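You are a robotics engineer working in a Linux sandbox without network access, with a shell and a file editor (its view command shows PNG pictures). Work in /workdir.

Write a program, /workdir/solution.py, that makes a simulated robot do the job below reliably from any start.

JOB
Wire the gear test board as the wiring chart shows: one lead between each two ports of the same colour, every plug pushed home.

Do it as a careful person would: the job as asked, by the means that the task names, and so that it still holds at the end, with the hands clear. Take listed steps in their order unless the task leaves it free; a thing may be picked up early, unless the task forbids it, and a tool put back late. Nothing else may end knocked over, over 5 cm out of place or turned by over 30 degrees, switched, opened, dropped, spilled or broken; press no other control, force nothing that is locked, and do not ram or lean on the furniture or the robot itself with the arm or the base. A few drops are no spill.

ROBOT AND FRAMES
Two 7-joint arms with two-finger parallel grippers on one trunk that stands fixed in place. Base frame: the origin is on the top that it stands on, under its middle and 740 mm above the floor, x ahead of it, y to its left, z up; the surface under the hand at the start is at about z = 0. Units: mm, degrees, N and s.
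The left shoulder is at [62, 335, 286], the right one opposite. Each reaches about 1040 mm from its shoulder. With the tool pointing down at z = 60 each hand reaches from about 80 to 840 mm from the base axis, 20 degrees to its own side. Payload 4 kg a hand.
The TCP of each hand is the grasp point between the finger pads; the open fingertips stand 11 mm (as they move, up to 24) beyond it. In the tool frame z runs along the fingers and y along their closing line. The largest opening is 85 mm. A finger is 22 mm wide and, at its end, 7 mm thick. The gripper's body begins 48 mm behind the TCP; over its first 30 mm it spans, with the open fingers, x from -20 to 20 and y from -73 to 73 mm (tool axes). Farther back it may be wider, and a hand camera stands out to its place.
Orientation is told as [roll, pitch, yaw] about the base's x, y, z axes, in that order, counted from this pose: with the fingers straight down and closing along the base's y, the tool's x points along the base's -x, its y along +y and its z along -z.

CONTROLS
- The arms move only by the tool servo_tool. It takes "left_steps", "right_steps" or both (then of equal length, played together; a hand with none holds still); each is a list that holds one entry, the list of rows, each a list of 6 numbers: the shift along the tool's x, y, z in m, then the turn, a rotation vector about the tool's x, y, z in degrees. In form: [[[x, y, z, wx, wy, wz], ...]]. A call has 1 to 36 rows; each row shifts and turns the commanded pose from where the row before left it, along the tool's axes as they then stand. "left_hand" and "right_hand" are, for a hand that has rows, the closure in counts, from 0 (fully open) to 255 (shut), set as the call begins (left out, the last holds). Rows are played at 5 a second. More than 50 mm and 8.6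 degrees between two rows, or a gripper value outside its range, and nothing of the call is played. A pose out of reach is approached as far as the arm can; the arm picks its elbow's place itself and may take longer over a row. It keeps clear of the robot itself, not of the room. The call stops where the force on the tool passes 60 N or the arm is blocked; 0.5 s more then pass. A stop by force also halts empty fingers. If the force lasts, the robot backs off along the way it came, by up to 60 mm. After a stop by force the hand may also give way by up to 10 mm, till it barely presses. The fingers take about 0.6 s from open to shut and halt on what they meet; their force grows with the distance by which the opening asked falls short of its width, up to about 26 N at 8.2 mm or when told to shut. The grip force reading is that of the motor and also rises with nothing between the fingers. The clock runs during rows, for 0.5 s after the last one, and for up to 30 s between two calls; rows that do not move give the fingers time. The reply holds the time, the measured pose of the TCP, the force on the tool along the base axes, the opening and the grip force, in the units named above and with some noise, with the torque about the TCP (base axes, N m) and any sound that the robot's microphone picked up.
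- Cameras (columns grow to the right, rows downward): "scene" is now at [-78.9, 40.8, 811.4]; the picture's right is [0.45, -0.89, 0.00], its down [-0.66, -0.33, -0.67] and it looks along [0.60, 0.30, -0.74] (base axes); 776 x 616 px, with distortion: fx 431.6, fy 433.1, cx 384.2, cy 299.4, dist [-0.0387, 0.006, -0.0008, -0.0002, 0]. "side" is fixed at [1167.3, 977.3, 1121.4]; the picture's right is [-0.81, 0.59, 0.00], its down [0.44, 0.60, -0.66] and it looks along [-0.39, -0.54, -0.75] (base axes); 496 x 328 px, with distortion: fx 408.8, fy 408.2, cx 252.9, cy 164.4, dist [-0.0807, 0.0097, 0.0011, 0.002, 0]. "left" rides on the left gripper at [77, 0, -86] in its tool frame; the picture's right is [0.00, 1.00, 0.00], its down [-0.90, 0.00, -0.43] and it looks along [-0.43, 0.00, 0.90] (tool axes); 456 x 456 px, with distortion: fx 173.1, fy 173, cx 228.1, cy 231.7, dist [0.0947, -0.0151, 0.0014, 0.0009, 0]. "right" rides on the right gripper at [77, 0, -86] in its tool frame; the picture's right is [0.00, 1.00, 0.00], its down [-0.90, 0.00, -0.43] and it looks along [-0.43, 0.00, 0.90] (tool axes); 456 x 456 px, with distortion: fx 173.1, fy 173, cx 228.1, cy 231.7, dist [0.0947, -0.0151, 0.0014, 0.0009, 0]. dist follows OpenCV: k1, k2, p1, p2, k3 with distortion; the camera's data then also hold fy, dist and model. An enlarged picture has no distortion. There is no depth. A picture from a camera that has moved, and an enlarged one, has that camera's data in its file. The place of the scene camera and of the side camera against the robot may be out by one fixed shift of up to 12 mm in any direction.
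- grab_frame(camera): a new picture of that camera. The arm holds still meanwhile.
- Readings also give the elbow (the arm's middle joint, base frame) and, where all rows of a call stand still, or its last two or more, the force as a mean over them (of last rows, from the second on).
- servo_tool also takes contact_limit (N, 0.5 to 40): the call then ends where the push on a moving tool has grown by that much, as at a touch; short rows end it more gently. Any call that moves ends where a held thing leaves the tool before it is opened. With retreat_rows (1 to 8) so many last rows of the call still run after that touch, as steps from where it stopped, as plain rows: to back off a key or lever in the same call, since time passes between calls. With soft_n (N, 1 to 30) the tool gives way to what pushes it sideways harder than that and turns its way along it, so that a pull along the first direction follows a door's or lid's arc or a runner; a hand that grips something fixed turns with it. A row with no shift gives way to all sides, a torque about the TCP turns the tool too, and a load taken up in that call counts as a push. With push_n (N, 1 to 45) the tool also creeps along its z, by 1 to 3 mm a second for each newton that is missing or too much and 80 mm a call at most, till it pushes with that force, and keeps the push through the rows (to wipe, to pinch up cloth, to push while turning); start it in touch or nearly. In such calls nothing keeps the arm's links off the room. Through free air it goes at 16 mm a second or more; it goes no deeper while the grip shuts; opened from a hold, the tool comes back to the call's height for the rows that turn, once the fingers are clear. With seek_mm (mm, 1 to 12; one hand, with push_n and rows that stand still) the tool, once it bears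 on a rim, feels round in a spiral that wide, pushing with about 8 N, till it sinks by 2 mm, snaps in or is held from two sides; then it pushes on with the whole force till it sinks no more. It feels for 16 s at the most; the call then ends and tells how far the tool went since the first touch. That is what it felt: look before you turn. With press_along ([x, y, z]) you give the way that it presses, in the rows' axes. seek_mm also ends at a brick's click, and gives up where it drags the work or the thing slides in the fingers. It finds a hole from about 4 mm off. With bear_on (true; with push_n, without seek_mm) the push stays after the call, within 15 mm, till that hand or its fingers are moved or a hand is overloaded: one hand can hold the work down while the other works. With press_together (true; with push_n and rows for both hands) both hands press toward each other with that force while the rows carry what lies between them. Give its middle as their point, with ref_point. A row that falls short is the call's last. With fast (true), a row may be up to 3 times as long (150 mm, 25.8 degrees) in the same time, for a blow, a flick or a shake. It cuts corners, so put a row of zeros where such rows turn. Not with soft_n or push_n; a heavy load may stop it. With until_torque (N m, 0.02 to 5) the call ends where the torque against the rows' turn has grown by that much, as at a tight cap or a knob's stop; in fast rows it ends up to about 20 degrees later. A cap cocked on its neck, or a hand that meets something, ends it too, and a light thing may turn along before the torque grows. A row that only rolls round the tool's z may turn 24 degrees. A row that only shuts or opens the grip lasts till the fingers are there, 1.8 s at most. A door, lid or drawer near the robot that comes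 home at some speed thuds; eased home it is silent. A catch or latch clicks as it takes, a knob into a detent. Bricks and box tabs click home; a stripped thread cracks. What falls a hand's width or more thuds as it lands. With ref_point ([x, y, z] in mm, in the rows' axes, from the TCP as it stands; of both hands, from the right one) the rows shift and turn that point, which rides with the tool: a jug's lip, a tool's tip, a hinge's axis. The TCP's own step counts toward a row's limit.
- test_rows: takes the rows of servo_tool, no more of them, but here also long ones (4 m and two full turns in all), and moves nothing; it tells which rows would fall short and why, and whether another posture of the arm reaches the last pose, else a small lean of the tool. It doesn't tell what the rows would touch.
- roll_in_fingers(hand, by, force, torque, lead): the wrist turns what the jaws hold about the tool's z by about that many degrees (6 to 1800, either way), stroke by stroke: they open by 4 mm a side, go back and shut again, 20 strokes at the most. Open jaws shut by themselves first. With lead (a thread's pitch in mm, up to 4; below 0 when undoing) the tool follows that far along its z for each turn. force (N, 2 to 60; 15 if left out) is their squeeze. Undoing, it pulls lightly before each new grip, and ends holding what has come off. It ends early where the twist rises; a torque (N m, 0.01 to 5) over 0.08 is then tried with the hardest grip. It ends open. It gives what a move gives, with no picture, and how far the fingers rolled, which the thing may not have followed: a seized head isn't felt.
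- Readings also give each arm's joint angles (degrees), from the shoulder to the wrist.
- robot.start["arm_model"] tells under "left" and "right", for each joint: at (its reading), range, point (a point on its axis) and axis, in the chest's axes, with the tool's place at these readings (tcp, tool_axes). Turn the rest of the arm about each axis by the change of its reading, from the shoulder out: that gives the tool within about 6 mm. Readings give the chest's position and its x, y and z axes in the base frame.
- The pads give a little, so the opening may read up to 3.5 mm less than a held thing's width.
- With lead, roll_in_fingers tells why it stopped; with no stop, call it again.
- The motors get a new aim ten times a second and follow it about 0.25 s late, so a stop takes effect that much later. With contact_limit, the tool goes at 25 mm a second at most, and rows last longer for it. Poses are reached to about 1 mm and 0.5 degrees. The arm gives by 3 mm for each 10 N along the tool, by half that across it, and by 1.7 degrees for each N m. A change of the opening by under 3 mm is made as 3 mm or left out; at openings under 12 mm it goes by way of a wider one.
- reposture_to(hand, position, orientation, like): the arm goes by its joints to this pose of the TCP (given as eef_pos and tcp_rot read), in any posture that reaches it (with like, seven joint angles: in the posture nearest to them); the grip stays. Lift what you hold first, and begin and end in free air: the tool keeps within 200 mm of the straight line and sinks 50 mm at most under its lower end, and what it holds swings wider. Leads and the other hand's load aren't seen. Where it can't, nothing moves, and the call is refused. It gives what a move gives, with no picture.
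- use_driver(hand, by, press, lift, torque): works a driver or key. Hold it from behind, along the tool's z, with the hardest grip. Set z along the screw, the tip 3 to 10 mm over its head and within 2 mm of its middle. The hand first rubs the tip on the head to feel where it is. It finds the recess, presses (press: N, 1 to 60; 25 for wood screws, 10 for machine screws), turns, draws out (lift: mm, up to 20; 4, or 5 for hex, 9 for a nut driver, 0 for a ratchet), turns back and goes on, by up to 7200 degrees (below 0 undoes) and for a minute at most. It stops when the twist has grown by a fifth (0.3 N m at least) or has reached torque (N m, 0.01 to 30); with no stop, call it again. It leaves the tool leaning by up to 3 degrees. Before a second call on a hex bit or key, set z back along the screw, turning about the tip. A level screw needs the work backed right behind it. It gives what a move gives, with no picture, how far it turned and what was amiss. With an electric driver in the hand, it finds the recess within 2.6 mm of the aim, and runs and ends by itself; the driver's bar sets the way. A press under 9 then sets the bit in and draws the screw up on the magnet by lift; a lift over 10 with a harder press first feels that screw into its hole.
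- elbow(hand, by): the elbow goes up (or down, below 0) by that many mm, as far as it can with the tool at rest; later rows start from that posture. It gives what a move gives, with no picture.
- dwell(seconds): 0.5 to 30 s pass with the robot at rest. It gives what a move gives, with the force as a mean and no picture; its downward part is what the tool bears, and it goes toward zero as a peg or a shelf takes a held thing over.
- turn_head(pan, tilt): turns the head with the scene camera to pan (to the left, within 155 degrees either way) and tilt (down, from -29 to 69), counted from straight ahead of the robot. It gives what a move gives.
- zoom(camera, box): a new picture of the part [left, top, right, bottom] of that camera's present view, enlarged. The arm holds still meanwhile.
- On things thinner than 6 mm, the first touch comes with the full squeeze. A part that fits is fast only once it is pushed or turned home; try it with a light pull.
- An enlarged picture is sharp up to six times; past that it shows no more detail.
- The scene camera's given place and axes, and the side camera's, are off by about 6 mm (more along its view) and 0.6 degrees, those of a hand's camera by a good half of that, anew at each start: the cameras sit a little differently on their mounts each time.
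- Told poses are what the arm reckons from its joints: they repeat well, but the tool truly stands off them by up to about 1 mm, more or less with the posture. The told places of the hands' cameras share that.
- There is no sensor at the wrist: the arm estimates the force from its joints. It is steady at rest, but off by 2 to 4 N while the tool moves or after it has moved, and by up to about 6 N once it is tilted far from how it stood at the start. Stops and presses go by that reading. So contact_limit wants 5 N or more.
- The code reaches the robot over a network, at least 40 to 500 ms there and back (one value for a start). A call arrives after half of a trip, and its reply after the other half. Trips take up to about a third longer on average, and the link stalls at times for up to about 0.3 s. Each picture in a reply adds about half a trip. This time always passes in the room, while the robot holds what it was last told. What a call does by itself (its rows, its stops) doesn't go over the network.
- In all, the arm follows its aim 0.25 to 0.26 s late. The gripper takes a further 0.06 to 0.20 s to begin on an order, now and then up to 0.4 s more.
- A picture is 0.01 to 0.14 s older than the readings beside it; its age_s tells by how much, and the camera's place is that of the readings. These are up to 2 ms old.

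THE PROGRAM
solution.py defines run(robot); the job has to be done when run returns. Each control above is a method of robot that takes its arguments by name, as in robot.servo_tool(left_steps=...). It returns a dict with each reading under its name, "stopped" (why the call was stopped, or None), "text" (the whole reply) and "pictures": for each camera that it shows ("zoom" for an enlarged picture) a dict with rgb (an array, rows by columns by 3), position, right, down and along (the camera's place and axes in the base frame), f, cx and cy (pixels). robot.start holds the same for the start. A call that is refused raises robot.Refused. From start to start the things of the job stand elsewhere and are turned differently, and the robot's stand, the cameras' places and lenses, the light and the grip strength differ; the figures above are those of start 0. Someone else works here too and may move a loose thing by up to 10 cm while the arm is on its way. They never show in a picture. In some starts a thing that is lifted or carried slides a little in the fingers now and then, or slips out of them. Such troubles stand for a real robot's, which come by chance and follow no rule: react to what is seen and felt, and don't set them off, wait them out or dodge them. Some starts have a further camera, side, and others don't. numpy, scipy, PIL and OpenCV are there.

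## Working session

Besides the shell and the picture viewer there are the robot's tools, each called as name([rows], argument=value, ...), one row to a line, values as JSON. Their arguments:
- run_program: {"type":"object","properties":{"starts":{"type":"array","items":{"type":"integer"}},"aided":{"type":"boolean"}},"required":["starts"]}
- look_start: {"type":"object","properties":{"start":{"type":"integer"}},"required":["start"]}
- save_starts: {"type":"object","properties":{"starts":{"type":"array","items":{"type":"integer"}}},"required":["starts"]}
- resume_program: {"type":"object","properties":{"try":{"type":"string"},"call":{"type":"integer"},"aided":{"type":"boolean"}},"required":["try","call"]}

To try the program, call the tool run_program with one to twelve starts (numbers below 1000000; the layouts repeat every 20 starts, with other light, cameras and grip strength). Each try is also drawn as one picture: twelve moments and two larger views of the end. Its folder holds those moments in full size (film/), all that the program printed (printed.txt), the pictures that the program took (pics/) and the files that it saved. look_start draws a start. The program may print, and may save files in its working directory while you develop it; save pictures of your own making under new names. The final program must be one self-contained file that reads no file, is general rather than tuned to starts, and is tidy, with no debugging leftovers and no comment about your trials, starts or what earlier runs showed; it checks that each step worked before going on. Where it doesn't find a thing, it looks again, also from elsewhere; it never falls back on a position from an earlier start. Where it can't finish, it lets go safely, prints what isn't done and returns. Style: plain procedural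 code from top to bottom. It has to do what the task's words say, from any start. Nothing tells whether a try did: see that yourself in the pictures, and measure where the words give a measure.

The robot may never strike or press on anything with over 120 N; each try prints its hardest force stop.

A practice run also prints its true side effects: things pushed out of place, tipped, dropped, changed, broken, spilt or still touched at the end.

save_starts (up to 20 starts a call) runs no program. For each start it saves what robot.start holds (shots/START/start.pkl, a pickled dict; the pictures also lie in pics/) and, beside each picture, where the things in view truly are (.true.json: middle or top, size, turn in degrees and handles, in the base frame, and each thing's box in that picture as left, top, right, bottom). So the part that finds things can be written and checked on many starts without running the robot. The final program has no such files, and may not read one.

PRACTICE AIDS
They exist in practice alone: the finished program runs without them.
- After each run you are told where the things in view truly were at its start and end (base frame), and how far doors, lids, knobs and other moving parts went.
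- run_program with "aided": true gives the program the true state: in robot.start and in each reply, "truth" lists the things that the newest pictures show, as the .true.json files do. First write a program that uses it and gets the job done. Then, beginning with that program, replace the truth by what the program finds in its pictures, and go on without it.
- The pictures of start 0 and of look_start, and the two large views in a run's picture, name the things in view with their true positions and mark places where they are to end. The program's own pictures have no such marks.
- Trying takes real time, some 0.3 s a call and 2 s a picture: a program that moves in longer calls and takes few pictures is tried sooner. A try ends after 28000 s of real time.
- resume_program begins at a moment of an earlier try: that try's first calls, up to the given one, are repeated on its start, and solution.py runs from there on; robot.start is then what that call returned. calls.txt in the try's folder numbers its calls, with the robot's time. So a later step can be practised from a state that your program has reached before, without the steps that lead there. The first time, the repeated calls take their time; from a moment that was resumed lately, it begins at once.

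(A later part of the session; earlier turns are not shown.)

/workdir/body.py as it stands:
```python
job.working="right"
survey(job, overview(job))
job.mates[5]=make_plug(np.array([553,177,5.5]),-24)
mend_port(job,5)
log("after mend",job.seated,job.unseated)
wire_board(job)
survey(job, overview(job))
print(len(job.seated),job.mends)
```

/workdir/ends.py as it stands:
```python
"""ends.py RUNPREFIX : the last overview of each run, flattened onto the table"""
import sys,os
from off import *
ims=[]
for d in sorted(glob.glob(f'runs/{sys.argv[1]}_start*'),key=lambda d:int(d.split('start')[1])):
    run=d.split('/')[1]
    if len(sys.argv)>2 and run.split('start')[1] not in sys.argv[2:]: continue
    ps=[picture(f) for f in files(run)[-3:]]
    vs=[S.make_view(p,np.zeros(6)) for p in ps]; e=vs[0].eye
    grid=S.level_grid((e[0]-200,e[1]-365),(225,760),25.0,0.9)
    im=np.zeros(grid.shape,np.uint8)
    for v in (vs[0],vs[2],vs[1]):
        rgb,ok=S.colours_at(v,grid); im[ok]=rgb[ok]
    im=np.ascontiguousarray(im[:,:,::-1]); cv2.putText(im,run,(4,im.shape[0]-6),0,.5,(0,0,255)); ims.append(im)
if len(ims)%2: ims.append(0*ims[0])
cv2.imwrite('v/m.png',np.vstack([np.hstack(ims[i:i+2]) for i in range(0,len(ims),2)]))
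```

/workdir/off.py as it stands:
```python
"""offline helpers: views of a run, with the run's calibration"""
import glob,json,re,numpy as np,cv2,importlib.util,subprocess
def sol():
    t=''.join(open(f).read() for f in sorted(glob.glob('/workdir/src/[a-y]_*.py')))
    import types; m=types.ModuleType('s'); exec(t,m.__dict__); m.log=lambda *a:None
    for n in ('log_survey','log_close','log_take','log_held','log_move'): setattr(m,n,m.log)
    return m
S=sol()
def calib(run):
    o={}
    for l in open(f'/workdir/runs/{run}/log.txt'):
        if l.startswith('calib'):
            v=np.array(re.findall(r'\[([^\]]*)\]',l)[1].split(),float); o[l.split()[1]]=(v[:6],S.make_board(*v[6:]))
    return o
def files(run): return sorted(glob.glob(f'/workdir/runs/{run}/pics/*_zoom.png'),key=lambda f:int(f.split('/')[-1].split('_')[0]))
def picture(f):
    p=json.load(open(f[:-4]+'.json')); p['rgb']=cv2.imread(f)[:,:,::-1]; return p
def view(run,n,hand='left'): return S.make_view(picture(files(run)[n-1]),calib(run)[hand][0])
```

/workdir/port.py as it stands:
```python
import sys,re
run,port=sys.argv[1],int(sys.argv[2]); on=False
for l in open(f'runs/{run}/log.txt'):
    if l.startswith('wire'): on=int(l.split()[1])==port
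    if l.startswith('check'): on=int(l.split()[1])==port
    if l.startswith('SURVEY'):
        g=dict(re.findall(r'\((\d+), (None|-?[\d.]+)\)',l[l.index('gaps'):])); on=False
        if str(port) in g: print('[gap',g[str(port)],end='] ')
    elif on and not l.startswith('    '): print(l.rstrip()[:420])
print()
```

View /workdir/v/m.png

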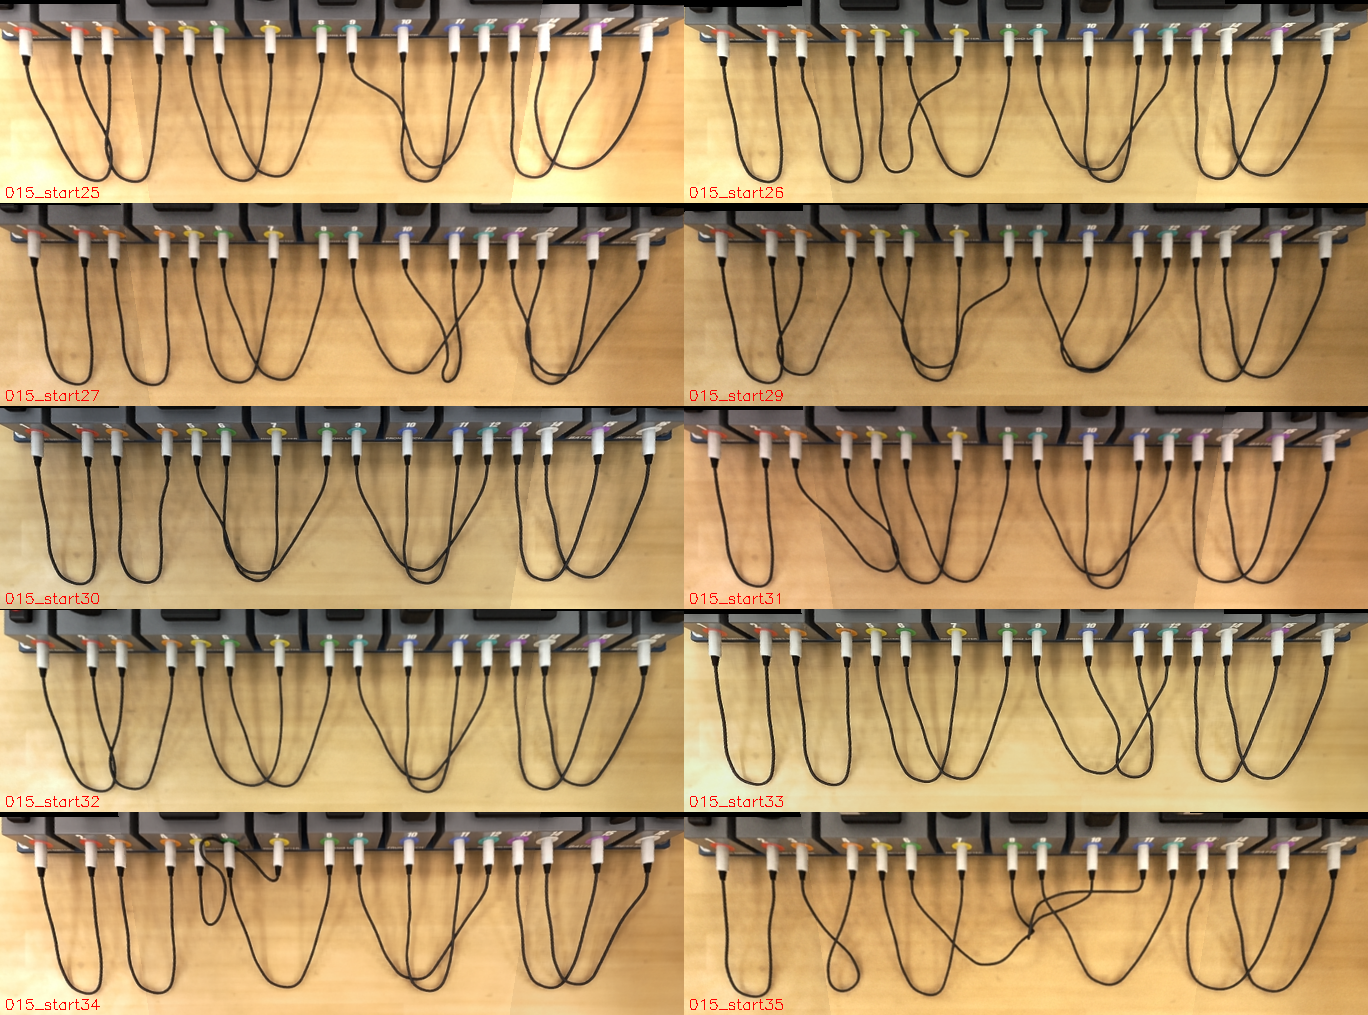

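```bash
cd /workdir; python build.py; for s in 27 29 33 35; do echo "=== $s"; python lg.py 015_start$s | grep -v "^calib\|^shot\|^held\|^push home" | sed 's/minlike [0-9.]* //; s/\[left, 0, 0, 0, True_, /[L /' | cut -c1-150; done
```

```text
1288 lines
=== 27
SURVEY 16 shot 89 t 699.2 plugs 1 seated 15 leads [] tails [(11,0,[5.0,40.0])] 
wire 11 [631. 277. 6.] -24 [L -1.0]
close 90 [([-0.3, -0.8], 2, 1.21)]
take c7.7 st22 op27 touch -0.1 floor -0.1 width 7.6
put down [651. 363. 6.] 0
wire 11 [651. 363. 6.] 0 [L -1.0]
close 91 [([-9.7, 16.5], -51, 1.47)]
SURVEY 18 shot 102 t 778.0 plugs 0 seated 16 leads [] tails [] 
=== 29
SURVEY 12 shot 69 t 462.1 plugs 5 seated 11 leads [(0,1,-4),(2,3,-3)] tails [(6,4,[5.0,40.0])] 
wire 6 [633. 163. 6.] -27 [L -1.0]
close 70 [([0.8, -0.1], -1, 1.23)]
take c7.8 st28 op21 touch 0.2 floor 0.2 width 6.7
put down [610. 134. 6.] 0
wire 6 [610. 134. 6.] 0 [L -1.0]
close 71 [([-6.5, 4.0], -2, 1.48)]
take c0.5 st1 op21 direct touch -0.1 floor -0.1 width 10.8
SURVEY 15 shot 85 t 585.5 plugs 2 seated 14 leads [(0,1,1)] tails [] 
wire 14 [702. 457. 6.] 7 [L -0.20]
close 86 [([-1.1, -13.1], -5, 1.49), ([0.6, 1.4], 2, 1.48)]
take c2.1 st51 op16 touch 0.4 floor 0.3 width 1.7 [751. 464. 2.] 12 [left, 0, 0, -9, False, 3.80]
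put down [650. 492. 6.] 0
SURVEY 18 shot 102 t 683.9 plugs 0 seated 16 leads [] tails [] 
=== 33
SURVEY 12 shot 69 t 516.9 plugs 5 seated 11 leads [(1,2,-4),(0,3,0)] tails [(11,4,[5.0,40.0])] 
wire 11 [627. 279. 6.] -24 [L -1.0]
close 70 [([0.1, 0.1], 1, 1.22)]
take c8.2 st28 op27 touch 0.3 floor 0.3 width 6.5
  STOP l 536.4 15 goal [678.4, 362.3, 75.0] [667.6, 323.1, 74.1] [0.1, -0.2, 171.9] F [-1.0, -0.7, -0.1] op 6.5 the force on the tool changed by as mu
put down [640. 327. 6.] -8
wire 11 [640. 327. 6.] -8 [L -1.0]
close 71 [([2.9, 6.8], -39, 1.34)]
SURVEY 13 shot 74 t 549.5 plugs 5 seated 11 leads [(1,2,-4),(0,3,0)] tails [(11,4,[1.0,40.0])] 
wire 11 [643. 334. 6.] -47 [L -1.0]
close 75 [([0.4, 0.7], 2, 1.3)]
take c6.4 st22 op16 touch 4.0 floor 0.3 width 6.8
put down [650. 362. 6.] 0
wire 11 [650. 362. 6.] 0 [L -1.0]
close 76 [([-6.6, 1.2], -39, 1.47), ([46.3, 53.5], 4, 1.38)]
SURVEY 14 shot 79 t 581.0 plugs 5 seated 11 leads [(1,2,-4),(0,3,0)] tails [(11,4,[4.0,40.0])] 
wire 11 [643. 364. 6.] -41 [L -1.0]
close 80 [([0.1, 0.1], 1, 1.4)]
take c4.8 st-15 op21 beside touch 0.6 floor 0.3 width 10.9
put down [680. 292. 6.] 0
wire 11 [680. 292. 6.] 0 [L -0.63]
close 81 [([-3.0, -1.2], -31, 1.48)]
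take c0.2 st7 op21 direct touch 0.4 floor 0.4 width 10.9
SURVEY 17 shot 95 t 727.6 plugs 2 seated 14 leads [(0,1,4)] tails [] 
wire 12 [668. 461. 6.] -11 [L -0.70]
close 96 [([15.0, 13.5], 11, 1.5), ([-0.0, -0.2], -1, 1.49)]
take c1.2 st51 op16 touch 0.6 floor 0.6 width 1.5 [717. 448. 5.] -15 [L -0.09]
put down [670. 394. 6.] 0
SURVEY 20 shot 112 t 842.0 plugs 0 seated 16 leads [] tails [] 
=== 35
SURVEY 3 shot 24 t 134.4 plugs 14 seated 2 leads [(0,2,-4),(4,8,-4),(11,12,-3),(3,5,-3),(1,7,-3),(9,10,4),(6,13,5)] tails [] 
wire 6 [686. 6. 6.] -6 [left, 0, 0, -9, False, 3.73]
close 25 [([-3.9, -38.1], 2, 1.5), ([0.2, -0.6], 0, 1.5)]
take c3.0 st5 op21 touch 0.2 floor 0.3 width 10.8
put down [640. 133. 6.] 0
wire 6 [640. 133. 6.] 0 [L -0.87]
close 26 [([-0.6, -2.0], -4, 1.49)]
take c0.0 st5 op21 direct touch 0.3 floor 0.3 width 10.8
SURVEY 7 shot 45 t 336.0 plugs 10 seated 6 leads [(0,1,-4),(6,8,-4),(7,9,-3),(4,5,-3),(2,3,-3)] tails [] 
wire 0 [ 756. -114. 6.] 21 [right, 0, 0, -9, False, 3.61]
close 46 [([0.5, 1.7], -1, 1.5), ([-11.9, 37.0], -3, 1.5)]
take c3.0 st5 op21 touch 0.9 floor 1.2 width 10.8
put down [ 689. -128. 6.] 0
wire 0 [ 689. -128. 6.] 0 [right, 0, 0, 0, True_, -0.7]
close 47 [([41.1, 56.8], -16, 1.48), ([0.4, 0.4], -5, 1.47)]
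take c0.0 st5 op21 direct touch 1.0 floor 1.0 width 10.8
SURVEY 8 shot 51 t 406.8 plugs 9 seated 7 leads [(0,1,-4),(6,7,-4),(2,3,-3),(4,8,0)] tails [(1,5,[3.0,40.0])] 
wire 1 [719. -53. 6.] -84 [right, 0, 6, 0, True_, 0.92]
close 52 [([1.1, -0.1], 1, 1.5)]
take c1.5 st5 op16 direct touch 0.9 floor 1.0 width 10.8
put down [689. -73. 6.] 0
wire 1 [689. -73. 6.] 0 [right, 0, 0, 0, True_, -0.42]
close 54 [([-3.2, 3.5], -35, 1.5)]
SURVEY 13 shot 77 t 619.6 plugs 5 seated 11 leads [(0,1,-3),(2,3,0)] tails [(13,4,[11.0,40.0])] 
wire 13 [652. 482. 6.] 41 [L -0.85]
close 78 [([1.0, -1.0], 1, 1.33)]
take c4.6 st22 op21 touch 0.3 floor 0.3 width 10.8
put down [650. 436. 6.] 0
wire 13 [650. 436. 6.] 0 [L -0.94]
close 79 [([1.2, -8.1], 47, 1.5)]
SURVEY 18 shot 102 t 811.0 plugs 1 seated 15 leads [] tails [(8,0,[7.0,40.0])] 
wire 8 [663. 307. 6.] 51 [L -0.87]
close 103 [([0.3, -0.9], -2, 1.49)]
take c0.0 st5 op21 direct touch 0.3 floor 0.3 width 10.8
put down [690. 320. 6.] 0
wire 8 [690. 320. 6.] 0 [L -0.51]
close 105 [([-4.1, -8.1], 34, 1.49)]
take c0.0 st5 op21 direct touch 0.3 floor 0.3 width 10.8
SURVEY 19 shot 112 t 888.9 plugs 0 seated 16 leads [] tails [] 
```

run_program(starts=[36,37,38,39,40,41,42,43,44,48,54,55])

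```text
start 36: the program ran to its end; ended at 719 s after 522 calls; force stops 0; side effects: none; picture: runs/019_start36/film.png
truly, at the start (base frame, mm): gear lead middle [749.0, -136.0, 2.0]; white plug middle [658.0, -109.0, 6.0], turned 61.0 degrees; white plug middle [676.0, -76.0, 6.0], turned 61.0 degrees; gear lead middle [824.0, -11.0, 2.0]; white plug middle [730.0, -11.0, 6.0], turned 78.0 degrees; white plug middle [738.0, 26.0, 6.0], turned 78.0 degrees; gear lead middle [760.0, 57.0, 2.0]; white plug middle [666.0, 52.0, 6.0], turned 81.0 degrees; white plug middle [671.0, 89.0, 6.0], turned 81.0 degrees; gear lead middle [765.0, 188.0, 2.0]; white plug middle [688.0, 135.0, 6.0], turned 113.0 degrees; white plug middle [673.0, 170.0, 6.0], turned 113.0 degrees; gear lead middle [707.0, 269.0, 2.0]; white plug middle [619.0, 237.0, 6.0], turned 100.0 degrees; white plug middle [612.0, 274.0, 6.0], turned 90.0 degrees; gear lead middle [703.0, 330.0, 2.0]
truly, at the end (base frame, mm): gear lead middle [654.0, -101.0, 16.0]; white plug middle [563.0, -127.0, 30.0], turned 90.0 degrees; white plug middle [563.0, -72.0, 30.0], turned 90.0 degrees; gear lead middle [654.0, -15.0, 16.0]; white plug middle [563.0, -40.0, 30.0], turned 90.0 degrees; white plug middle [563.0, 15.0, 30.0], turned 90.0 degrees; gear lead middle [653.0, 90.0, 16.0]; white plug middle [563.0, 47.0, 30.0], turned 90.0 degrees; white plug middle [563.0, 134.0, 30.0], turned 90.0 degrees; gear lead middle [652.0, 133.0, 16.0]; white plug middle [563.0, 79.0, 30.0], turned 90.0 degrees; white plug middle [563.0, 189.0, 30.0], turned 90.0 degrees; gear lead middle [648.0, 290.0, 16.0]; white plug middle [563.0, 221.0, 30.0], turned 90.0 degrees; white plug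 middle [563.0, 363.0, 30.0], turned 90.0 degrees; gear lead middle [649.0, 322.0, 25.0]
setbacks 1 put downs 2 mends 0
All leads are wired and pushed home.

start 37: the program ran to its end; ended at 1047 s after 558 calls; force stops 0; side effects: none; picture: runs/019_start37/film.png
truly, at the start (base frame, mm): gear lead middle [749.0, -107.0, 2.0]; white plug middle [655.0, -112.0, 6.0], turned 81.0 degrees; white plug middle [661.0, -74.0, 6.0], turned 81.0 degrees; gear lead middle [796.0, -34.0, 2.0]; white plug middle [701.0, -38.0, 6.0], turned 81.0 degrees; white plug middle [707.0, 0.0, 6.0], turned 81.0 degrees; gear lead middle [782.0, 91.0, 2.0]; white plug middle [689.0, 75.0, 6.0], turned 88.0 degrees; white plug middle [690.0, 113.0, 6.0], turned 88.0 degrees; gear lead middle [679.0, 143.0, 4.0]; white plug middle [619.0, 68.0, 6.0], turned 121.0 degrees; white plug middle [599.0, 100.0, 5.0], turned 121.0 degrees; gear lead middle [700.0, 180.0, 2.0]; white plug middle [613.0, 144.0, 6.0], turned 101.0 degrees; white plug middle [606.0, 182.0, 6.0], turned 101.0 degrees; gear lead middle [707.0, 244.0, 2.0]
truly, at the end (base frame, mm): gear lead middle [654.0, -101.0, 16.0]; white plug middle [563.0, -127.0, 30.0], turned 90.0 degrees; white plug middle [563.0, -72.0, 30.0], turned 90.0 degrees; gear lead middle [654.0, -15.0, 16.0]; white plug middle [563.0, -40.0, 30.0], turned 90.0 degrees; white plug middle [563.0, 15.0, 30.0], turned 90.0 degrees; gear lead middle [642.0, 112.0, 16.0]; white plug middle [564.0, 46.0, 30.0], turned 88.0 degrees; white plug middle [563.0, 134.0, 30.0], turned 90.0 degrees; gear lead middle [650.0, 135.0, 19.0]; white plug middle [563.0, 79.0, 30.0], turned 90.0 degrees; white plug middle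 [563.0, 189.0, 30.0], turned 90.0 degrees; gear lead middle [649.0, 293.0, 18.0]; white plug middle [563.0, 221.0, 30.0], turned 90.0 degrees; white plug middle [563.0, 363.0, 30.0], turned 90.0 degrees; gear lead middle [654.0, 305.0, 15.0]
setbacks 2 put downs 4 mends 0
All leads are wired and pushed home.

start 38: the program ran to its end; ended at 732 s after 519 calls; force stops 0; side effects: none; picture: runs/019_start38/film.png
truly, at the start (base frame, mm): gear lead middle [777.0, -117.0, 3.0]; white plug middle [690.0, -156.0, 6.0], turned 101.0 degrees; white plug middle [683.0, -116.0, 6.0], turned 105.0 degrees; gear lead middle [688.0, -72.0, 2.0]; white plug middle [602.0, -34.0, 6.0], turned 55.0 degrees; white plug middle [623.0, -3.0, 6.0], turned 55.0 degrees; gear lead middle [789.0, 59.0, 2.0]; white plug middle [694.0, 60.0, 6.0], turned 78.0 degrees; white plug middle [703.0, 97.0, 6.0], turned 78.0 degrees; gear lead middle [773.0, 202.0, 4.0]; white plug middle [692.0, 155.0, 6.0], turned 110.0 degrees; white plug middle [678.0, 190.0, 6.0], turned 109.0 degrees; gear lead middle [703.0, 186.0, 2.0]; white plug middle [611.0, 168.0, 6.0], turned 89.0 degrees; white plug middle [611.0, 206.0, 6.0], turned 89.0 degrees; gear lead middle [688.0, 310.0, 2.0]
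truly, at the end (base frame, mm): gear lead middle [654.0, -98.0, 16.0]; white plug middle [563.0, -127.0, 30.0], turned 90.0 degrees; white plug middle [563.0, -72.0, 30.0], turned 90.0 degrees; gear lead middle [654.0, -13.0, 16.0]; white plug middle [563.0, -40.0, 30.0], turned 90.0 degrees; white plug middle [563.0, 15.0, 30.0], turned 90.0 degrees; gear lead middle [653.0, 89.0, 15.0]; white plug middle [563.0, 47.0, 30.0], turned 90.0 degrees; white plug middle [563.0, 134.0, 30.0], turned 90.0 degrees; gear lead middle [652.0, 133.0, 16.0]; white plug middle [563.0, 79.0, 30.0], turned 90.0 degrees; white plug middle [563.0, 189.0, 30.0], turned 90.0 degrees; gear lead middle [649.0, 291.0, 18.0]; white plug middle [563.0, 221.0, 30.0], turned 90.0 degrees; white plug middle [563.0, 363.0, 30.0], turned 90.0 degrees; gear lead middle [654.0, 304.0, 15.0]
setbacks 1 put downs 2 mends 0
All leads are wired and pushed home.

start 39: the program ran to its end; ended at 1008 s after 626 calls; force stops 0; side effects: none; picture: runs/019_start39/film.png
truly, at the start (base frame, mm): gear lead middle [802.0, -126.0, 3.0]; white plug middle [711.0, -100.0, 6.0], turned 62.0 degrees; white plug middle [730.0, -65.0, 6.0], turned 64.0 degrees; gear lead middle [730.0, -66.0, 2.0]; white plug middle [641.0, -32.0, 6.0], turned 56.0 degrees; white plug middle [662.0, 0.0, 6.0], turned 56.0 degrees; gear lead middle [769.0, 49.0, 2.0]; white plug middle [675.0, 43.0, 6.0], turned 82.0 degrees; white plug middle [680.0, 80.0, 6.0], turned 82.0 degrees; gear lead middle [724.0, 103.0, 2.0]; white plug middle [629.0, 121.0, 6.0], turned 58.0 degrees; white plug middle [650.0, 153.0, 6.0], turned 58.0 degrees; gear lead middle [715.0, 283.0, 2.0]; white plug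 middle [643.0, 223.0, 6.0], turned 118.0 degrees; white plug middle [625.0, 256.0, 6.0], turned 118.0 degrees; gear lead middle [713.0, 328.0, 4.0]
truly, at the end (base frame, mm): gear lead middle [654.0, -104.0, 16.0]; white plug middle [563.0, -127.0, 30.0], turned 90.0 degrees; white plug middle [563.0, -72.0, 30.0], turned 90.0 degrees; gear lead middle [654.0, -12.0, 16.0]; white plug middle [563.0, -40.0, 30.0], turned 90.0 degrees; white plug middle [563.0, 15.0, 30.0], turned 90.0 degrees; gear lead middle [641.0, 122.0, 26.0]; white plug middle [563.0, 79.0, 30.0], turned 90.0 degrees; white plug middle [565.0, 190.0, 30.0], turned 93.0 degrees; gear lead middle [648.0, 114.0, 9.0]; white plug middle [563.0, 47.0, 30.0], turned 90.0 degrees; white plug middle [568.0, 189.0, 6.0], turned 45.0 degrees; gear lead middle [649.0, 292.0, 18.0]; white plug middle [563.0, 221.0, 30.0], turned 90.0 degrees; white plug middle [563.0, 363.0, 30.0], turned 90.0 degrees; gear lead middle [653.0, 304.0, 13.0]
setbacks 6 put downs 8 mends 0
Not done: no plug is home in ports [7].

start 40: the program ran to its end; ended at 708 s after 505 calls; force stops 0; side effects: none; picture: runs/019_start40/film.png
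truly, at the start (base frame, mm): gear lead middle [735.0, -34.0, 2.0]; white plug middle [643.0, -52.0, 6.0], turned 89.0 degrees; white plug middle [643.0, -13.0, 6.0], turned 89.0 degrees; gear lead middle [691.0, 133.0, 2.0]; white plug middle [622.0, 67.0, 6.0], turned 122.0 degrees; white plug middle [603.0, 101.0, 6.0], turned 122.0 degrees; gear lead middle [738.0, 180.0, 3.0]; white plug middle [645.0, 166.0, 6.0], turned 89.0 degrees; white plug middle [646.0, 204.0, 5.0], turned 86.0 degrees; gear lead middle [691.0, 272.0, 2.0]; white plug middle [598.0, 257.0, 6.0], turned 88.0 degrees; white plug middle [599.0, 295.0, 6.0], turned 88.0 degrees; gear lead middle [745.0, 365.0, 2.0]; white plug middle [656.0, 333.0, 6.0], turned 98.0 degrees; white plug middle [651.0, 370.0, 6.0], turned 98.0 degrees; gear lead middle [773.0, 441.0, 2.0]
truly, at the end (base frame, mm): gear lead middle [654.0, 1.0, 15.0]; white plug middle [563.0, -27.0, 30.0], turned 90.0 degrees; white plug middle [563.0, 28.0, 30.0], turned 90.0 degrees; gear lead middle [654.0, 87.0, 16.0]; white plug middle [563.0, 60.0, 30.0], turned 90.0 degrees; white plug middle [563.0, 115.0, 30.0], turned 90.0 degrees; gear lead middle [652.0, 188.0, 14.0]; white plug middle [563.0, 147.0, 30.0], turned 90.0 degrees; white plug middle [563.0, 234.0, 30.0], turned 90.0 degrees; gear lead middle [652.0, 235.0, 16.0]; white plug middle [563.0, 179.0, 30.0], turned 90.0 degrees; white plug middle [563.0, 289.0, 30.0], turned 90.0 degrees; gear lead middle [648.0, 393.0, 17.0]; white plug middle [563.0, 321.0, 30.0], turned 90.0 degrees; white plug middle [563.0, 463.0, 30.0], turned 90.0 degrees; gear lead middle [654.0, 407.0, 17.0]
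setbacks 0 put downs 1 mends 0
All leads are wired and pushed home.

start 41: the program ran to its end; ended at 702 s after 510 calls; force stops 0; side effects: none; picture: runs/019_start41/film.png
truly, at the start (base frame, mm): gear lead middle [714.0, -216.0, 2.0]; white plug middle [628.0, -176.0, 6.0], turned 54.0 degrees; white plug middle [651.0, -146.0, 6.0], turned 54.0 degrees; gear lead middle [748.0, -48.0, 2.0]; white plug middle [655.0, -64.0, 6.0], turned 88.0 degrees; white plug middle [656.0, -26.0, 6.0], turned 88.0 degrees; gear lead middle [672.0, 5.0, 2.0]; white plug middle [581.0, -17.0, 6.0], turned 91.0 degrees; white plug middle [580.0, 21.0, 6.0], turned 91.0 degrees; gear lead middle [634.0, 124.0, 2.0]; white plug middle [542.0, 112.0, 6.0], turned 89.0 degrees; white plug middle [542.0, 151.0, 6.0], turned 89.0 degrees; gear lead middle [723.0, 164.0, 2.0]; white plug middle [629.0, 150.0, 6.0], turned 86.0 degrees; white plug middle [632.0, 189.0, 6.0], turned 86.0 degrees; gear lead middle [679.0, 233.0, 2.0]
truly, at the end (base frame, mm): gear lead middle [604.0, -148.0, 16.0]; white plug middle [513.0, -177.0, 30.0], turned 90.0 degrees; white plug middle [513.0, -122.0, 30.0], turned 90.0 degrees; gear lead middle [604.0, -64.0, 16.0]; white plug middle [513.0, -90.0, 30.0], turned 90.0 degrees; white plug middle [513.0, -35.0, 30.0], turned 90.0 degrees; gear lead middle [603.0, 41.0, 15.0]; white plug middle [513.0, -3.0, 30.0], turned 90.0 degrees; white plug middle [513.0, 84.0, 30.0], turned 90.0 degrees; gear lead middle [602.0, 81.0, 17.0]; white plug middle [513.0, 29.0, 30.0], turned 90.0 degrees; white plug middle [513.0, 139.0, 30.0], turned 90.0 degrees; gear lead middle [599.0, 243.0, 18.0]; white plug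 middle [513.0, 171.0, 30.0], turned 90.0 degrees; white plug middle [513.0, 313.0, 30.0], turned 90.0 degrees; gear lead middle [604.0, 254.0, 15.0]
setbacks 0 put downs 0 mends 0
All leads are wired and pushed home.

start 42: the program ran to its end; ended at 681 s after 496 calls; force stops 0; side effects: none; picture: runs/019_start42/film.png
truly, at the start (base frame, mm): gear lead middle [752.0, -48.0, 2.0]; white plug middle [659.0, -37.0, 6.0], turned 72.0 degrees; white plug middle [671.0, -1.0, 6.0], turned 72.0 degrees; gear lead middle [748.0, 87.0, 2.0]; white plug middle [655.0, 71.0, 6.0], turned 88.0 degrees; white plug middle [656.0, 109.0, 6.0], turned 88.0 degrees; gear lead middle [766.0, 144.0, 2.0]; white plug middle [672.0, 148.0, 6.0], turned 76.0 degrees; white plug middle [682.0, 185.0, 6.0], turned 76.0 degrees; gear lead middle [734.0, 249.0, 2.0]; white plug middle [640.0, 239.0, 6.0], turned 84.0 degrees; white plug middle [644.0, 277.0, 6.0], turned 84.0 degrees; gear lead middle [780.0, 364.0, 2.0]; white plug middle [689.0, 339.0, 6.0], turned 94.0 degrees; white plug middle [687.0, 376.0, 6.0], turned 94.0 degrees; gear lead middle [713.0, 398.0, 4.0]
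truly, at the end (base frame, mm): gear lead middle [654.0, 2.0, 16.0]; white plug middle [563.0, -27.0, 30.0], turned 90.0 degrees; white plug middle [563.0, 28.0, 30.0], turned 90.0 degrees; gear lead middle [654.0, 87.0, 16.0]; white plug middle [563.0, 60.0, 30.0], turned 90.0 degrees; white plug middle [563.0, 115.0, 30.0], turned 90.0 degrees; gear lead middle [653.0, 190.0, 14.0]; white plug middle [563.0, 147.0, 30.0], turned 90.0 degrees; white plug middle [563.0, 234.0, 30.0], turned 90.0 degrees; gear lead middle [652.0, 233.0, 16.0]; white plug middle [563.0, 179.0, 30.0], turned 90.0 degrees; white plug middle [563.0, 289.0, 30.0], turned 90.0 degrees; gear lead middle [648.0, 391.0, 17.0]; white plug middle [563.0, 321.0, 30.0], turned 90.0 degrees; white plug middle [563.0, 463.0, 30.0], turned 90.0 degrees; gear lead middle [592.0, 450.0, 37.0]
setbacks 0 put downs 1 mends 0
All leads are wired and pushed home.

start 43: the program ran to its end; ended at 1098 s after 627 calls; force stops 0; side effects: none; picture: runs/019_start43/film.png
truly, at the start (base frame, mm): gear lead middle [822.0, 22.0, 2.0]; white plug middle [731.0, -3.0, 6.0], turned 93.0 degrees; white plug middle [729.0, 35.0, 6.0], turned 93.0 degrees; gear lead middle [807.0, 112.0, 2.0]; white plug middle [722.0, 71.0, 6.0], turned 104.0 degrees; white plug middle [713.0, 108.0, 6.0], turned 104.0 degrees; gear lead middle [804.0, 173.0, 2.0]; white plug middle [711.0, 163.0, 6.0], turned 84.0 degrees; white plug middle [714.0, 201.0, 6.0], turned 84.0 degrees; gear lead middle [788.0, 243.0, 2.0]; white plug middle [694.0, 246.0, 6.0], turned 76.0 degrees; white plug middle [703.0, 283.0, 6.0], turned 77.0 degrees; gear lead middle [665.0, 267.0, 3.0]; white plug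 middle [601.0, 217.0, 6.0], turned 62.0 degrees; white plug middle [618.0, 251.0, 6.0], turned 62.0 degrees; gear lead middle [799.0, 427.0, 3.0]
truly, at the end (base frame, mm): gear lead middle [654.0, -1.0, 16.0]; white plug middle [563.0, -27.0, 30.0], turned 90.0 degrees; white plug middle [563.0, 28.0, 30.0], turned 90.0 degrees; gear lead middle [601.0, 52.0, 42.0]; white plug middle [563.0, 60.0, 30.0], turned 90.0 degrees; white plug middle [563.0, 115.0, 30.0], turned 90.0 degrees; gear lead middle [614.0, 172.0, 72.0]; white plug middle [563.0, 147.0, 30.0], turned 90.0 degrees; white plug middle [564.0, 234.0, 31.0], turned 89.0 degrees; gear lead middle [652.0, 235.0, 15.0]; white plug middle [563.0, 179.0, 30.0], turned 90.0 degrees; white plug middle [563.0, 289.0, 30.0], turned 90.0 degrees; gear lead middle [618.0, 403.0, 28.0]; white plug middle [563.0, 321.0, 30.0], turned 90.0 degrees; white plug middle [563.0, 463.0, 30.0], turned 90.0 degrees; gear lead middle [653.0, 414.0, 16.0]
setbacks 2 put downs 4 mends 1
All leads are wired and pushed home.

start 44: the program ran to its end; ended at 833 s after 507 calls; force stops 0; side effects: none; picture: runs/019_start44/film.png
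truly, at the start (base frame, mm): gear lead middle [778.0, -34.0, 2.0]; white plug middle [685.0, -50.0, 6.0], turned 88.0 degrees; white plug middle [686.0, -12.0, 6.0], turned 88.0 degrees; gear lead middle [709.0, 15.0, 2.0]; white plug middle [613.0, 28.0, 6.0], turned 59.0 degrees; white plug middle [633.0, 60.0, 6.0], turned 59.0 degrees; gear lead middle [763.0, 245.0, 2.0]; white plug middle [674.0, 213.0, 6.0], turned 98.0 degrees; white plug middle [669.0, 251.0, 6.0], turned 98.0 degrees; gear lead middle [689.0, 174.0, 2.0]; white plug middle [595.0, 183.0, 6.0], turned 73.0 degrees; white plug middle [606.0, 219.0, 6.0], turned 73.0 degrees; gear lead middle [661.0, 291.0, 2.0]; white plug middle [570.0, 269.0, 6.0], turned 92.0 degrees; white plug middle [568.0, 307.0, 6.0], turned 92.0 degrees; gear lead middle [719.0, 342.0, 2.0]
truly, at the end (base frame, mm): gear lead middle [604.0, -51.0, 16.0]; white plug middle [513.0, -77.0, 30.0], turned 90.0 degrees; white plug middle [513.0, -22.0, 30.0], turned 90.0 degrees; gear lead middle [602.0, 53.0, 16.0]; white plug middle [513.0, 10.0, 30.0], turned 90.0 degrees; white plug middle [513.0, 65.0, 30.0], turned 90.0 degrees; gear lead middle [602.0, 183.0, 16.0]; white plug middle [513.0, 129.0, 30.0], turned 90.0 degrees; white plug middle [513.0, 239.0, 30.0], turned 90.0 degrees; gear lead middle [603.0, 140.0, 15.0]; white plug middle [513.0, 97.0, 30.0], turned 90.0 degrees; white plug middle [513.0, 184.0, 30.0], turned 90.0 degrees; gear lead middle [599.0, 341.0, 17.0]; white plug middle [513.0, 271.0, 30.0], turned 90.0 degrees; white plug middle [513.0, 413.0, 30.0], turned 90.0 degrees; gear lead middle [601.0, 350.0, 11.0]
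setbacks 0 put downs 1 mends 0
All leads are wired and pushed home.

start 48: the program ran to its end; ended at 881 s after 557 calls; force stops 0; side effects: none; picture: runs/019_start48/film.png
truly, at the start (base frame, mm): gear lead middle [790.0, -2.0, 2.0]; white plug middle [701.0, -35.0, 6.0], turned 99.0 degrees; white plug middle [696.0, 3.0, 6.0], turned 99.0 degrees; gear lead middle [845.0, 193.0, 1.0]; white plug middle [752.0, 177.0, 6.0], turned 88.0 degrees; white plug middle [754.0, 215.0, 6.0], turned 87.0 degrees; gear lead middle [752.0, 131.0, 2.0]; white plug middle [657.0, 129.0, 6.0], turned 79.0 degrees; white plug middle [664.0, 167.0, 6.0], turned 79.0 degrees; gear lead middle [769.0, 296.0, 4.0]; white plug middle [694.0, 243.0, 5.0], turned 112.0 degrees; white plug middle [688.0, 253.0, 6.0], turned 114.0 degrees; gear lead middle [726.0, 304.0, 10.0]; white plug middle [793.0, 221.0, 6.0], turned -103.0 degrees; white plug middle [621.0, 373.0, 5.0], turned 65.0 degrees; gear lead middle [734.0, 425.0, 2.0]
truly, at the end (base frame, mm): gear lead middle [654.0, 1.0, 16.0]; white plug middle [563.0, -27.0, 30.0], turned 90.0 degrees; white plug middle [563.0, 28.0, 30.0], turned 90.0 degrees; gear lead middle [653.0, 190.0, 16.0]; white plug middle [563.0, 147.0, 30.0], turned 90.0 degrees; white plug middle [563.0, 234.0, 30.0], turned 90.0 degrees; gear lead middle [654.0, 86.0, 16.0]; white plug middle [563.0, 60.0, 30.0], turned 90.0 degrees; white plug middle [563.0, 115.0, 30.0], turned 90.0 degrees; gear lead middle [632.0, 271.0, 18.0]; white plug middle [563.0, 179.0, 30.0], turned 90.0 degrees; white plug middle [563.0, 289.0, 30.0], turned 90.0 degrees; gear lead middle [639.0, 383.0, 21.0]; white plug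 middle [564.0, 376.0, 29.0], turned 78.0 degrees; white plug middle [563.0, 431.0, 30.0], turned 90.0 degrees; gear lead middle [644.0, 381.0, 16.0]
setbacks 1 put downs 5 mends 0
All leads are wired and pushed home.

start 54: the program ran to its end; ended at 798 s after 517 calls; force stops 0; side effects: none; picture: runs/019_start54/film.png
truly, at the start (base frame, mm): gear lead middle [699.0, -148.0, 2.0]; white plug middle [605.0, -148.0, 6.0], turned 78.0 degrees; white plug middle [613.0, -111.0, 6.0], turned 78.0 degrees; gear lead middle [650.0, -11.0, 2.0]; white plug middle [556.0, -18.0, 6.0], turned 83.0 degrees; white plug middle [561.0, 20.0, 6.0], turned 83.0 degrees; gear lead middle [699.0, 75.0, 2.0]; white plug middle [605.0, 63.0, 6.0], turned 85.0 degrees; white plug middle [608.0, 101.0, 6.0], turned 85.0 degrees; gear lead middle [646.0, 154.0, 2.0]; white plug middle [553.0, 139.0, 6.0], turned 88.0 degrees; white plug middle [555.0, 177.0, 6.0], turned 88.0 degrees; gear lead middle [677.0, 226.0, 2.0]; white plug middle [582.0, 222.0, 6.0], turned 81.0 degrees; white plug middle [589.0, 260.0, 6.0], turned 81.0 degrees; gear lead middle [688.0, 335.0, 2.0]
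truly, at the end (base frame, mm): gear lead middle [604.0, -98.0, 15.0]; white plug middle [513.0, -127.0, 30.0], turned 90.0 degrees; white plug middle [513.0, -72.0, 30.0], turned 90.0 degrees; gear lead middle [604.0, -14.0, 16.0]; white plug middle [513.0, -40.0, 30.0], turned 90.0 degrees; white plug middle [513.0, 15.0, 30.0], turned 90.0 degrees; gear lead middle [602.0, 91.0, 13.0]; white plug middle [513.0, 47.0, 30.0], turned 90.0 degrees; white plug middle [513.0, 134.0, 30.0], turned 90.0 degrees; gear lead middle [602.0, 133.0, 16.0]; white plug middle [513.0, 79.0, 30.0], turned 90.0 degrees; white plug middle [513.0, 189.0, 30.0], turned 90.0 degrees; gear lead middle [599.0, 291.0, 18.0]; white plug middle [513.0, 221.0, 30.0], turned 90.0 degrees; white plug middle [513.0, 363.0, 30.0], turned 90.0 degrees; gear lead middle [603.0, 302.0, 14.0]
setbacks 0 put downs 1 mends 0
All leads are wired and pushed home.

start 55: the program ran to its end; ended at 783 s after 554 calls; force stops 0; side effects: none; picture: runs/019_start55/film.png
truly, at the start (base frame, mm): gear lead middle [836.0, -64.0, 2.0]; white plug middle [756.0, -113.0, 6.0], turned 109.0 degrees; white plug middle [743.0, -77.0, 6.0], turned 109.0 degrees; gear lead middle [776.0, -20.0, 2.0]; white plug middle [682.0, -30.0, 6.0], turned 87.0 degrees; white plug middle [686.0, 7.0, 6.0], turned 84.0 degrees; gear lead middle [684.0, -67.0, 10.0]; white plug middle [605.0, -32.0, 5.0], turned -107.0 degrees; white plug middle [615.0, -3.0, 6.0], turned -138.0 degrees; gear lead middle [724.0, 193.0, 4.0]; white plug middle [645.0, 137.0, 5.0], turned 116.0 degrees; white plug middle [634.0, 174.0, 5.0], turned 113.0 degrees; gear lead middle [727.0, 250.0, 3.0]; white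 plug middle [637.0, 242.0, 5.0], turned 83.0 degrees; white plug middle [634.0, 280.0, 6.0], turned 83.0 degrees; gear lead middle [752.0, 377.0, 2.0]
truly, at the end (base frame, mm): gear lead middle [654.0, -101.0, 16.0]; white plug middle [563.0, -127.0, 30.0], turned 90.0 degrees; white plug middle [563.0, -72.0, 30.0], turned 90.0 degrees; gear lead middle [653.0, 90.0, 16.0]; white plug middle [563.0, 47.0, 30.0], turned 90.0 degrees; white plug middle [563.0, 134.0, 30.0], turned 90.0 degrees; gear lead middle [649.0, -9.0, 20.0]; white plug middle [563.0, -40.0, 30.0], turned -90.0 degrees; white plug middle [563.0, 15.0, 30.0], turned -90.0 degrees; gear lead middle [629.0, 157.0, 26.0]; white plug middle [563.0, 79.0, 30.0], turned 90.0 degrees; white plug middle [563.0, 189.0, 30.0], turned 90.0 degrees; gear lead middle [602.0, 251.0, 26.0]; white plug middle [563.0, 276.0, 30.0], turned 89.0 degrees; white plug middle [563.0, 331.0, 30.0], turned 90.0 degrees; gear lead middle [648.0, 295.0, 16.0]
setbacks 1 put downs 4 mends 0
All leads are wired and pushed home.
```

```bash
cd /workdir && cat > lgs.sh <<'E'
python lg.py "$@" | grep -v "^calib\|^shot\|^push home" | sed 's/minlike [0-9.]* //; s/\[left, 0, 0, 0, True_, /[L /; s/the force on the tool changed.*//; s/ \[[0-9. ]*\]$//' | cut -c1-170
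E
sh lgs.sh 019_start39
```

```text
SURVEY 4 shot 29 t 208.1 plugs 13 seated 3 leads [(5,11,-4),(6,10,-4),(1,2,-4),(9,12,-4),(0,4,-3),(7,8,-3)] tails [(1,3,[4.0,40.0])] 
wire 1 [696. -29. 6.] -13 [right, 0, 6, 0, True_, 1.12]
close 30 [([0.5, 1.9], 4, 1.48)]
take failed, touch 5.3
SURVEY 17 shot 93 t 741.6 plugs 1 seated 15 leads [] tails [(6,0,[7.0,40.0])] 
wire 6 [635. 164. 6.] -51 [L -1.0]
close 94 [([0.2, -0.4], 0, 1.23)]
take c7.9 st28 op21 touch 0.5 floor 0.5 width 5.9
put down [620. 133. 6.] 0
wire 6 [620. 133. 6.] 0 [L -1.0]
close 95 [([-2.2, 1.7], -3, 1.38)]
take c3.0 st5 op21 direct beside touch 0.4 floor 0.5 width 11.2
held dip -7.8 nose -2.3 aside 0.9
  STOP l 793.9 8 goal [625.0, 102.7, 75.0] [618.1, 118.7, 70.5] [-1.0, -0.9, 179.9] F [-1.5, 3.4, -0.7] op 11.2 
put down [613. 119. 6.] 0
wire 6 [613. 119. 6.] 0 [L -1.0]
close 97 [([-2.3, 8.9], -5, 1.38)]
take c3.2 st7 op21 direct beside touch 0.5 floor 0.5 width 11.2
held dip -9.6 nose -4.3 aside 0.6
  STOP l 826.0 7 goal [617.0, 102.7, 75.0] [614.3, 116.9, 71.9] [-1.3, -1.1, -179.9] F [-1.0, 3.0, -0.4] op 10.9 
put down [607. 117. 6.] 0
SURVEY 18 shot 101 t 836.1 plugs 1 seated 15 leads [] tails [(6,0,[2.0,40.0])] 
wire 6 [604. 128. 6.] -9 [L -1.0]
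close 102 [([-1.1, 0.2], -1, 1.41)]
take c3.5 st11 op21 direct beside touch 0.6 floor 0.5 width 10.9
held dip 10.0 nose -1.0 aside 1.3
put down [650. 143. 6.] 0
wire 6 [650. 143. 6.] 0 [L -0.77]
close 104
SURVEY 19 shot 107 t 873.5 plugs 1 seated 15 leads [] tails [(6,0,[5.0,40.0])] 
wire 6 [590. 198. 6.] -48 [left, 0, 0, 17, False, 4.55]
close 108 [([-0.3, 0.5], -1, 1.33)]
take c6.1 st28 op16 touch 0.7 floor 0.5 width 2.3
  STOP l 890.3 14 goal [661.5, 192.7, 75.0] [608.3, 173.8, 53.2] [0.4, -17.4, 130.4] F [-1.7, 1.4, -2.9] op 2.3 
put down [585. 200. 6.] -49
wire 6 [585. 200. 6.] -49 [left, 0, -11, 9, False, 6.21]
close 109 [([3.6, -1.6], -8, 1.43)]
take c7.3 st28 op16 touch 0.4 floor 0.5 width 1.7
  STOP l 911.9 15 goal [679.9, 192.7, 75.0] [605.2, 175.9, 46.6] [11.1, -8.9, 121.1] F [-1.7, 0.6, -3.3] op 1.3 
put down [584. 200. 6.] -57
wire 6 [584. 200. 6.] -57 [left, 0, -11, 17, False, 7.71]
close 110 [([4.6, -0.7], -4, 1.34)]
SURVEY 20 shot 113 t 923.8 plugs 1 seated 15 leads [] tails [(6,0,[2.0,40.0])] 
wire 6 [589. 199. 6.] -62 [left, 0, -11, 17, False, 7.74]
close 114 [([-0.4, 0.0], 0, 1.39)]
take c6.8 st43 op16 touch 0.8 floor 0.8 width 2.3 [612. 164. 2.] -38 [L -1.0]
  STOP l 945.0 12 goal [673.0, 192.7, 75.0] [610.2, 166.5, 70.0] [0.0, 0.1, 142.5] F [-0.6, 1.1, -2.4] op 2.3 
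put down [576. 193. 6.] -38
SURVEY 21 shot 117 t 957.4 plugs 0 seated 15 leads [] tails [] 
SURVEY 22 shot 120 t 960.5 plugs 1 seated 15 leads [] tails [(6,0,[6.0,40.0])] 7:1.9
wire 6 [572. 183. 6.] -39 [left, 0, -11, 17, False, 7.63]
close 121 [([0.5, -1.2], 4, 1.41)]
take c1.2 st43 op16 touch 0.6 floor 0.6 width 2.3 [608. 160. 2.] -33 [L -1.0]
  STOP l 980.0 14 goal [683.0, 112.7, 75.0] [605.1, 164.4, 62.9] [-0.1, -0.1, 146.7] F [-0.1, 0.7, -1.8] op 2.3 
put down [569. 188. 6.] -33
SURVEY 23 shot 124 t 990.9 plugs 0 seated 15 leads [] tails [] 
SURVEY 24 shot 127 t 994.4 plugs 0 seated 15 leads [] tails [] 
SURVEY 25 shot 130 t 997.6 plugs 0 seated 15 leads [] tails [] 
SURVEY 26 shot 133 t 1000.6 plugs 0 seated 15 leads [] tails [] 
SURVEY 27 shot 139 t 1006.4 plugs 0 seated 15 leads [] tails [] 
```

```bash
cd /workdir && python - <<'E'
import cv2,numpy as np
ims=[]
for n in (14,15,16,17,18,19,20,22):
    im=cv2.imread(f'runs/019_start39/s{n:02d}.jpg')[:230,250:590].copy(); cv2.putText(im,str(n),(4,220),0,.6,(0,0,255)); ims.append(im)
cv2.imwrite('v/m.png',np.vstack([np.hstack(ims[:4]),np.hstack(ims[4:])]))
E
sh lgs.sh 019_start39 14 16; grep -n "STOP\|stopped in" runs/019_start39/log.txt | tail -3 | sed 's/ q \[.*el \[[^]]*\]//' | cut -c1-520
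```

```text
SURVEY 14 shot 78 t 612.4 plugs 4 seated 12 leads [(2,3,-4),(0,1,-4)] tails [] 
wire 7 [680. 79. 6.] -6 [L -0.05]
close 79 [([-5.3, -38.4], -3, 1.48), ([-0.1, -0.2], 2, 1.48)]
take c1.3 st5 op16 direct beside touch 3.6 floor 0.7 width 10.9
held dip 0.5 nose -0.1 aside 1.3
SURVEY 15 shot 83 t 656.5 plugs 3 seated 13 leads [(0,2,-3)] tails [(5,1,[4.0,12.0])] 
wire 5 [668. 44. 6.] 54 [L -0.13]
close 84 [([-0.3, -0.5], -3, 1.49)]
take c0.0 st5 op21 direct touch 0.5 floor 0.5 width 10.9
held dip 0.9 nose 0.3 aside 1.0
SURVEY 16 shot 88 t 700.2 plugs 2 seated 14 leads [(0,1,-3)] tails [] 
wire 4 [630. 119. 6.] -35 [L -0.95]
close 89 [([19.8, 33.3], 3, 1.49), ([0.1, -0.3], -3, 1.47)]
take c0.0 st5 op21 direct touch 0.6 floor 0.6 width 10.9
held dip -0.2 nose -0.8 aside 1.1
651:    l 974.4 16 goal [608.1, 159.9, 19.8] [608.4, 159.8, 24.4] [0.2, 0.0, 147.0] F [-1.4, -0.1, 0.6] op 17.2 stopped in row 16 (left hand): the force on the tool changed by as much as was asked; the commanded pose now lies on the row's line, as far along as the tool got ["stopped in row 16 (left hand): the force on the tool changed by as much as was asked; the commanded pose now lies on the row's line, as far along as the tool got"]
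655:    l 980.0 14 goal [683.0, 112.7, 75.0] [605.1, 164.4, 62.9] [-0.1, -0.1, 146.7] F [-0.1, 0.7, -1.8] op 2.3 stopped in row 6 (left hand): the force on the tool changed by as much as was asked; the commanded pose now lies on the row's line, as far along as the tool got ["stopped in row 6 (left hand): the force on the tool changed by as much as was asked; the commanded pose now lies on the row's line, as far along as the tool got"]
657:    l 985.2 16 goal [605.1, 164.4, 19.8] [605.5, 163.7, 24.5] [-0.2, -0.2, 146.7] F [0.2, -0.6, 2.1] op 2.3 stopped in row 16 (left hand): the force on the tool changed by as much as was asked; the commanded pose now lies on the row's line, as far along as the tool got ["stopped in row 16 (left hand): the force on the tool changed by as much as was asked; the commanded pose now lies on the row's line, as far along as the tool got"]
```

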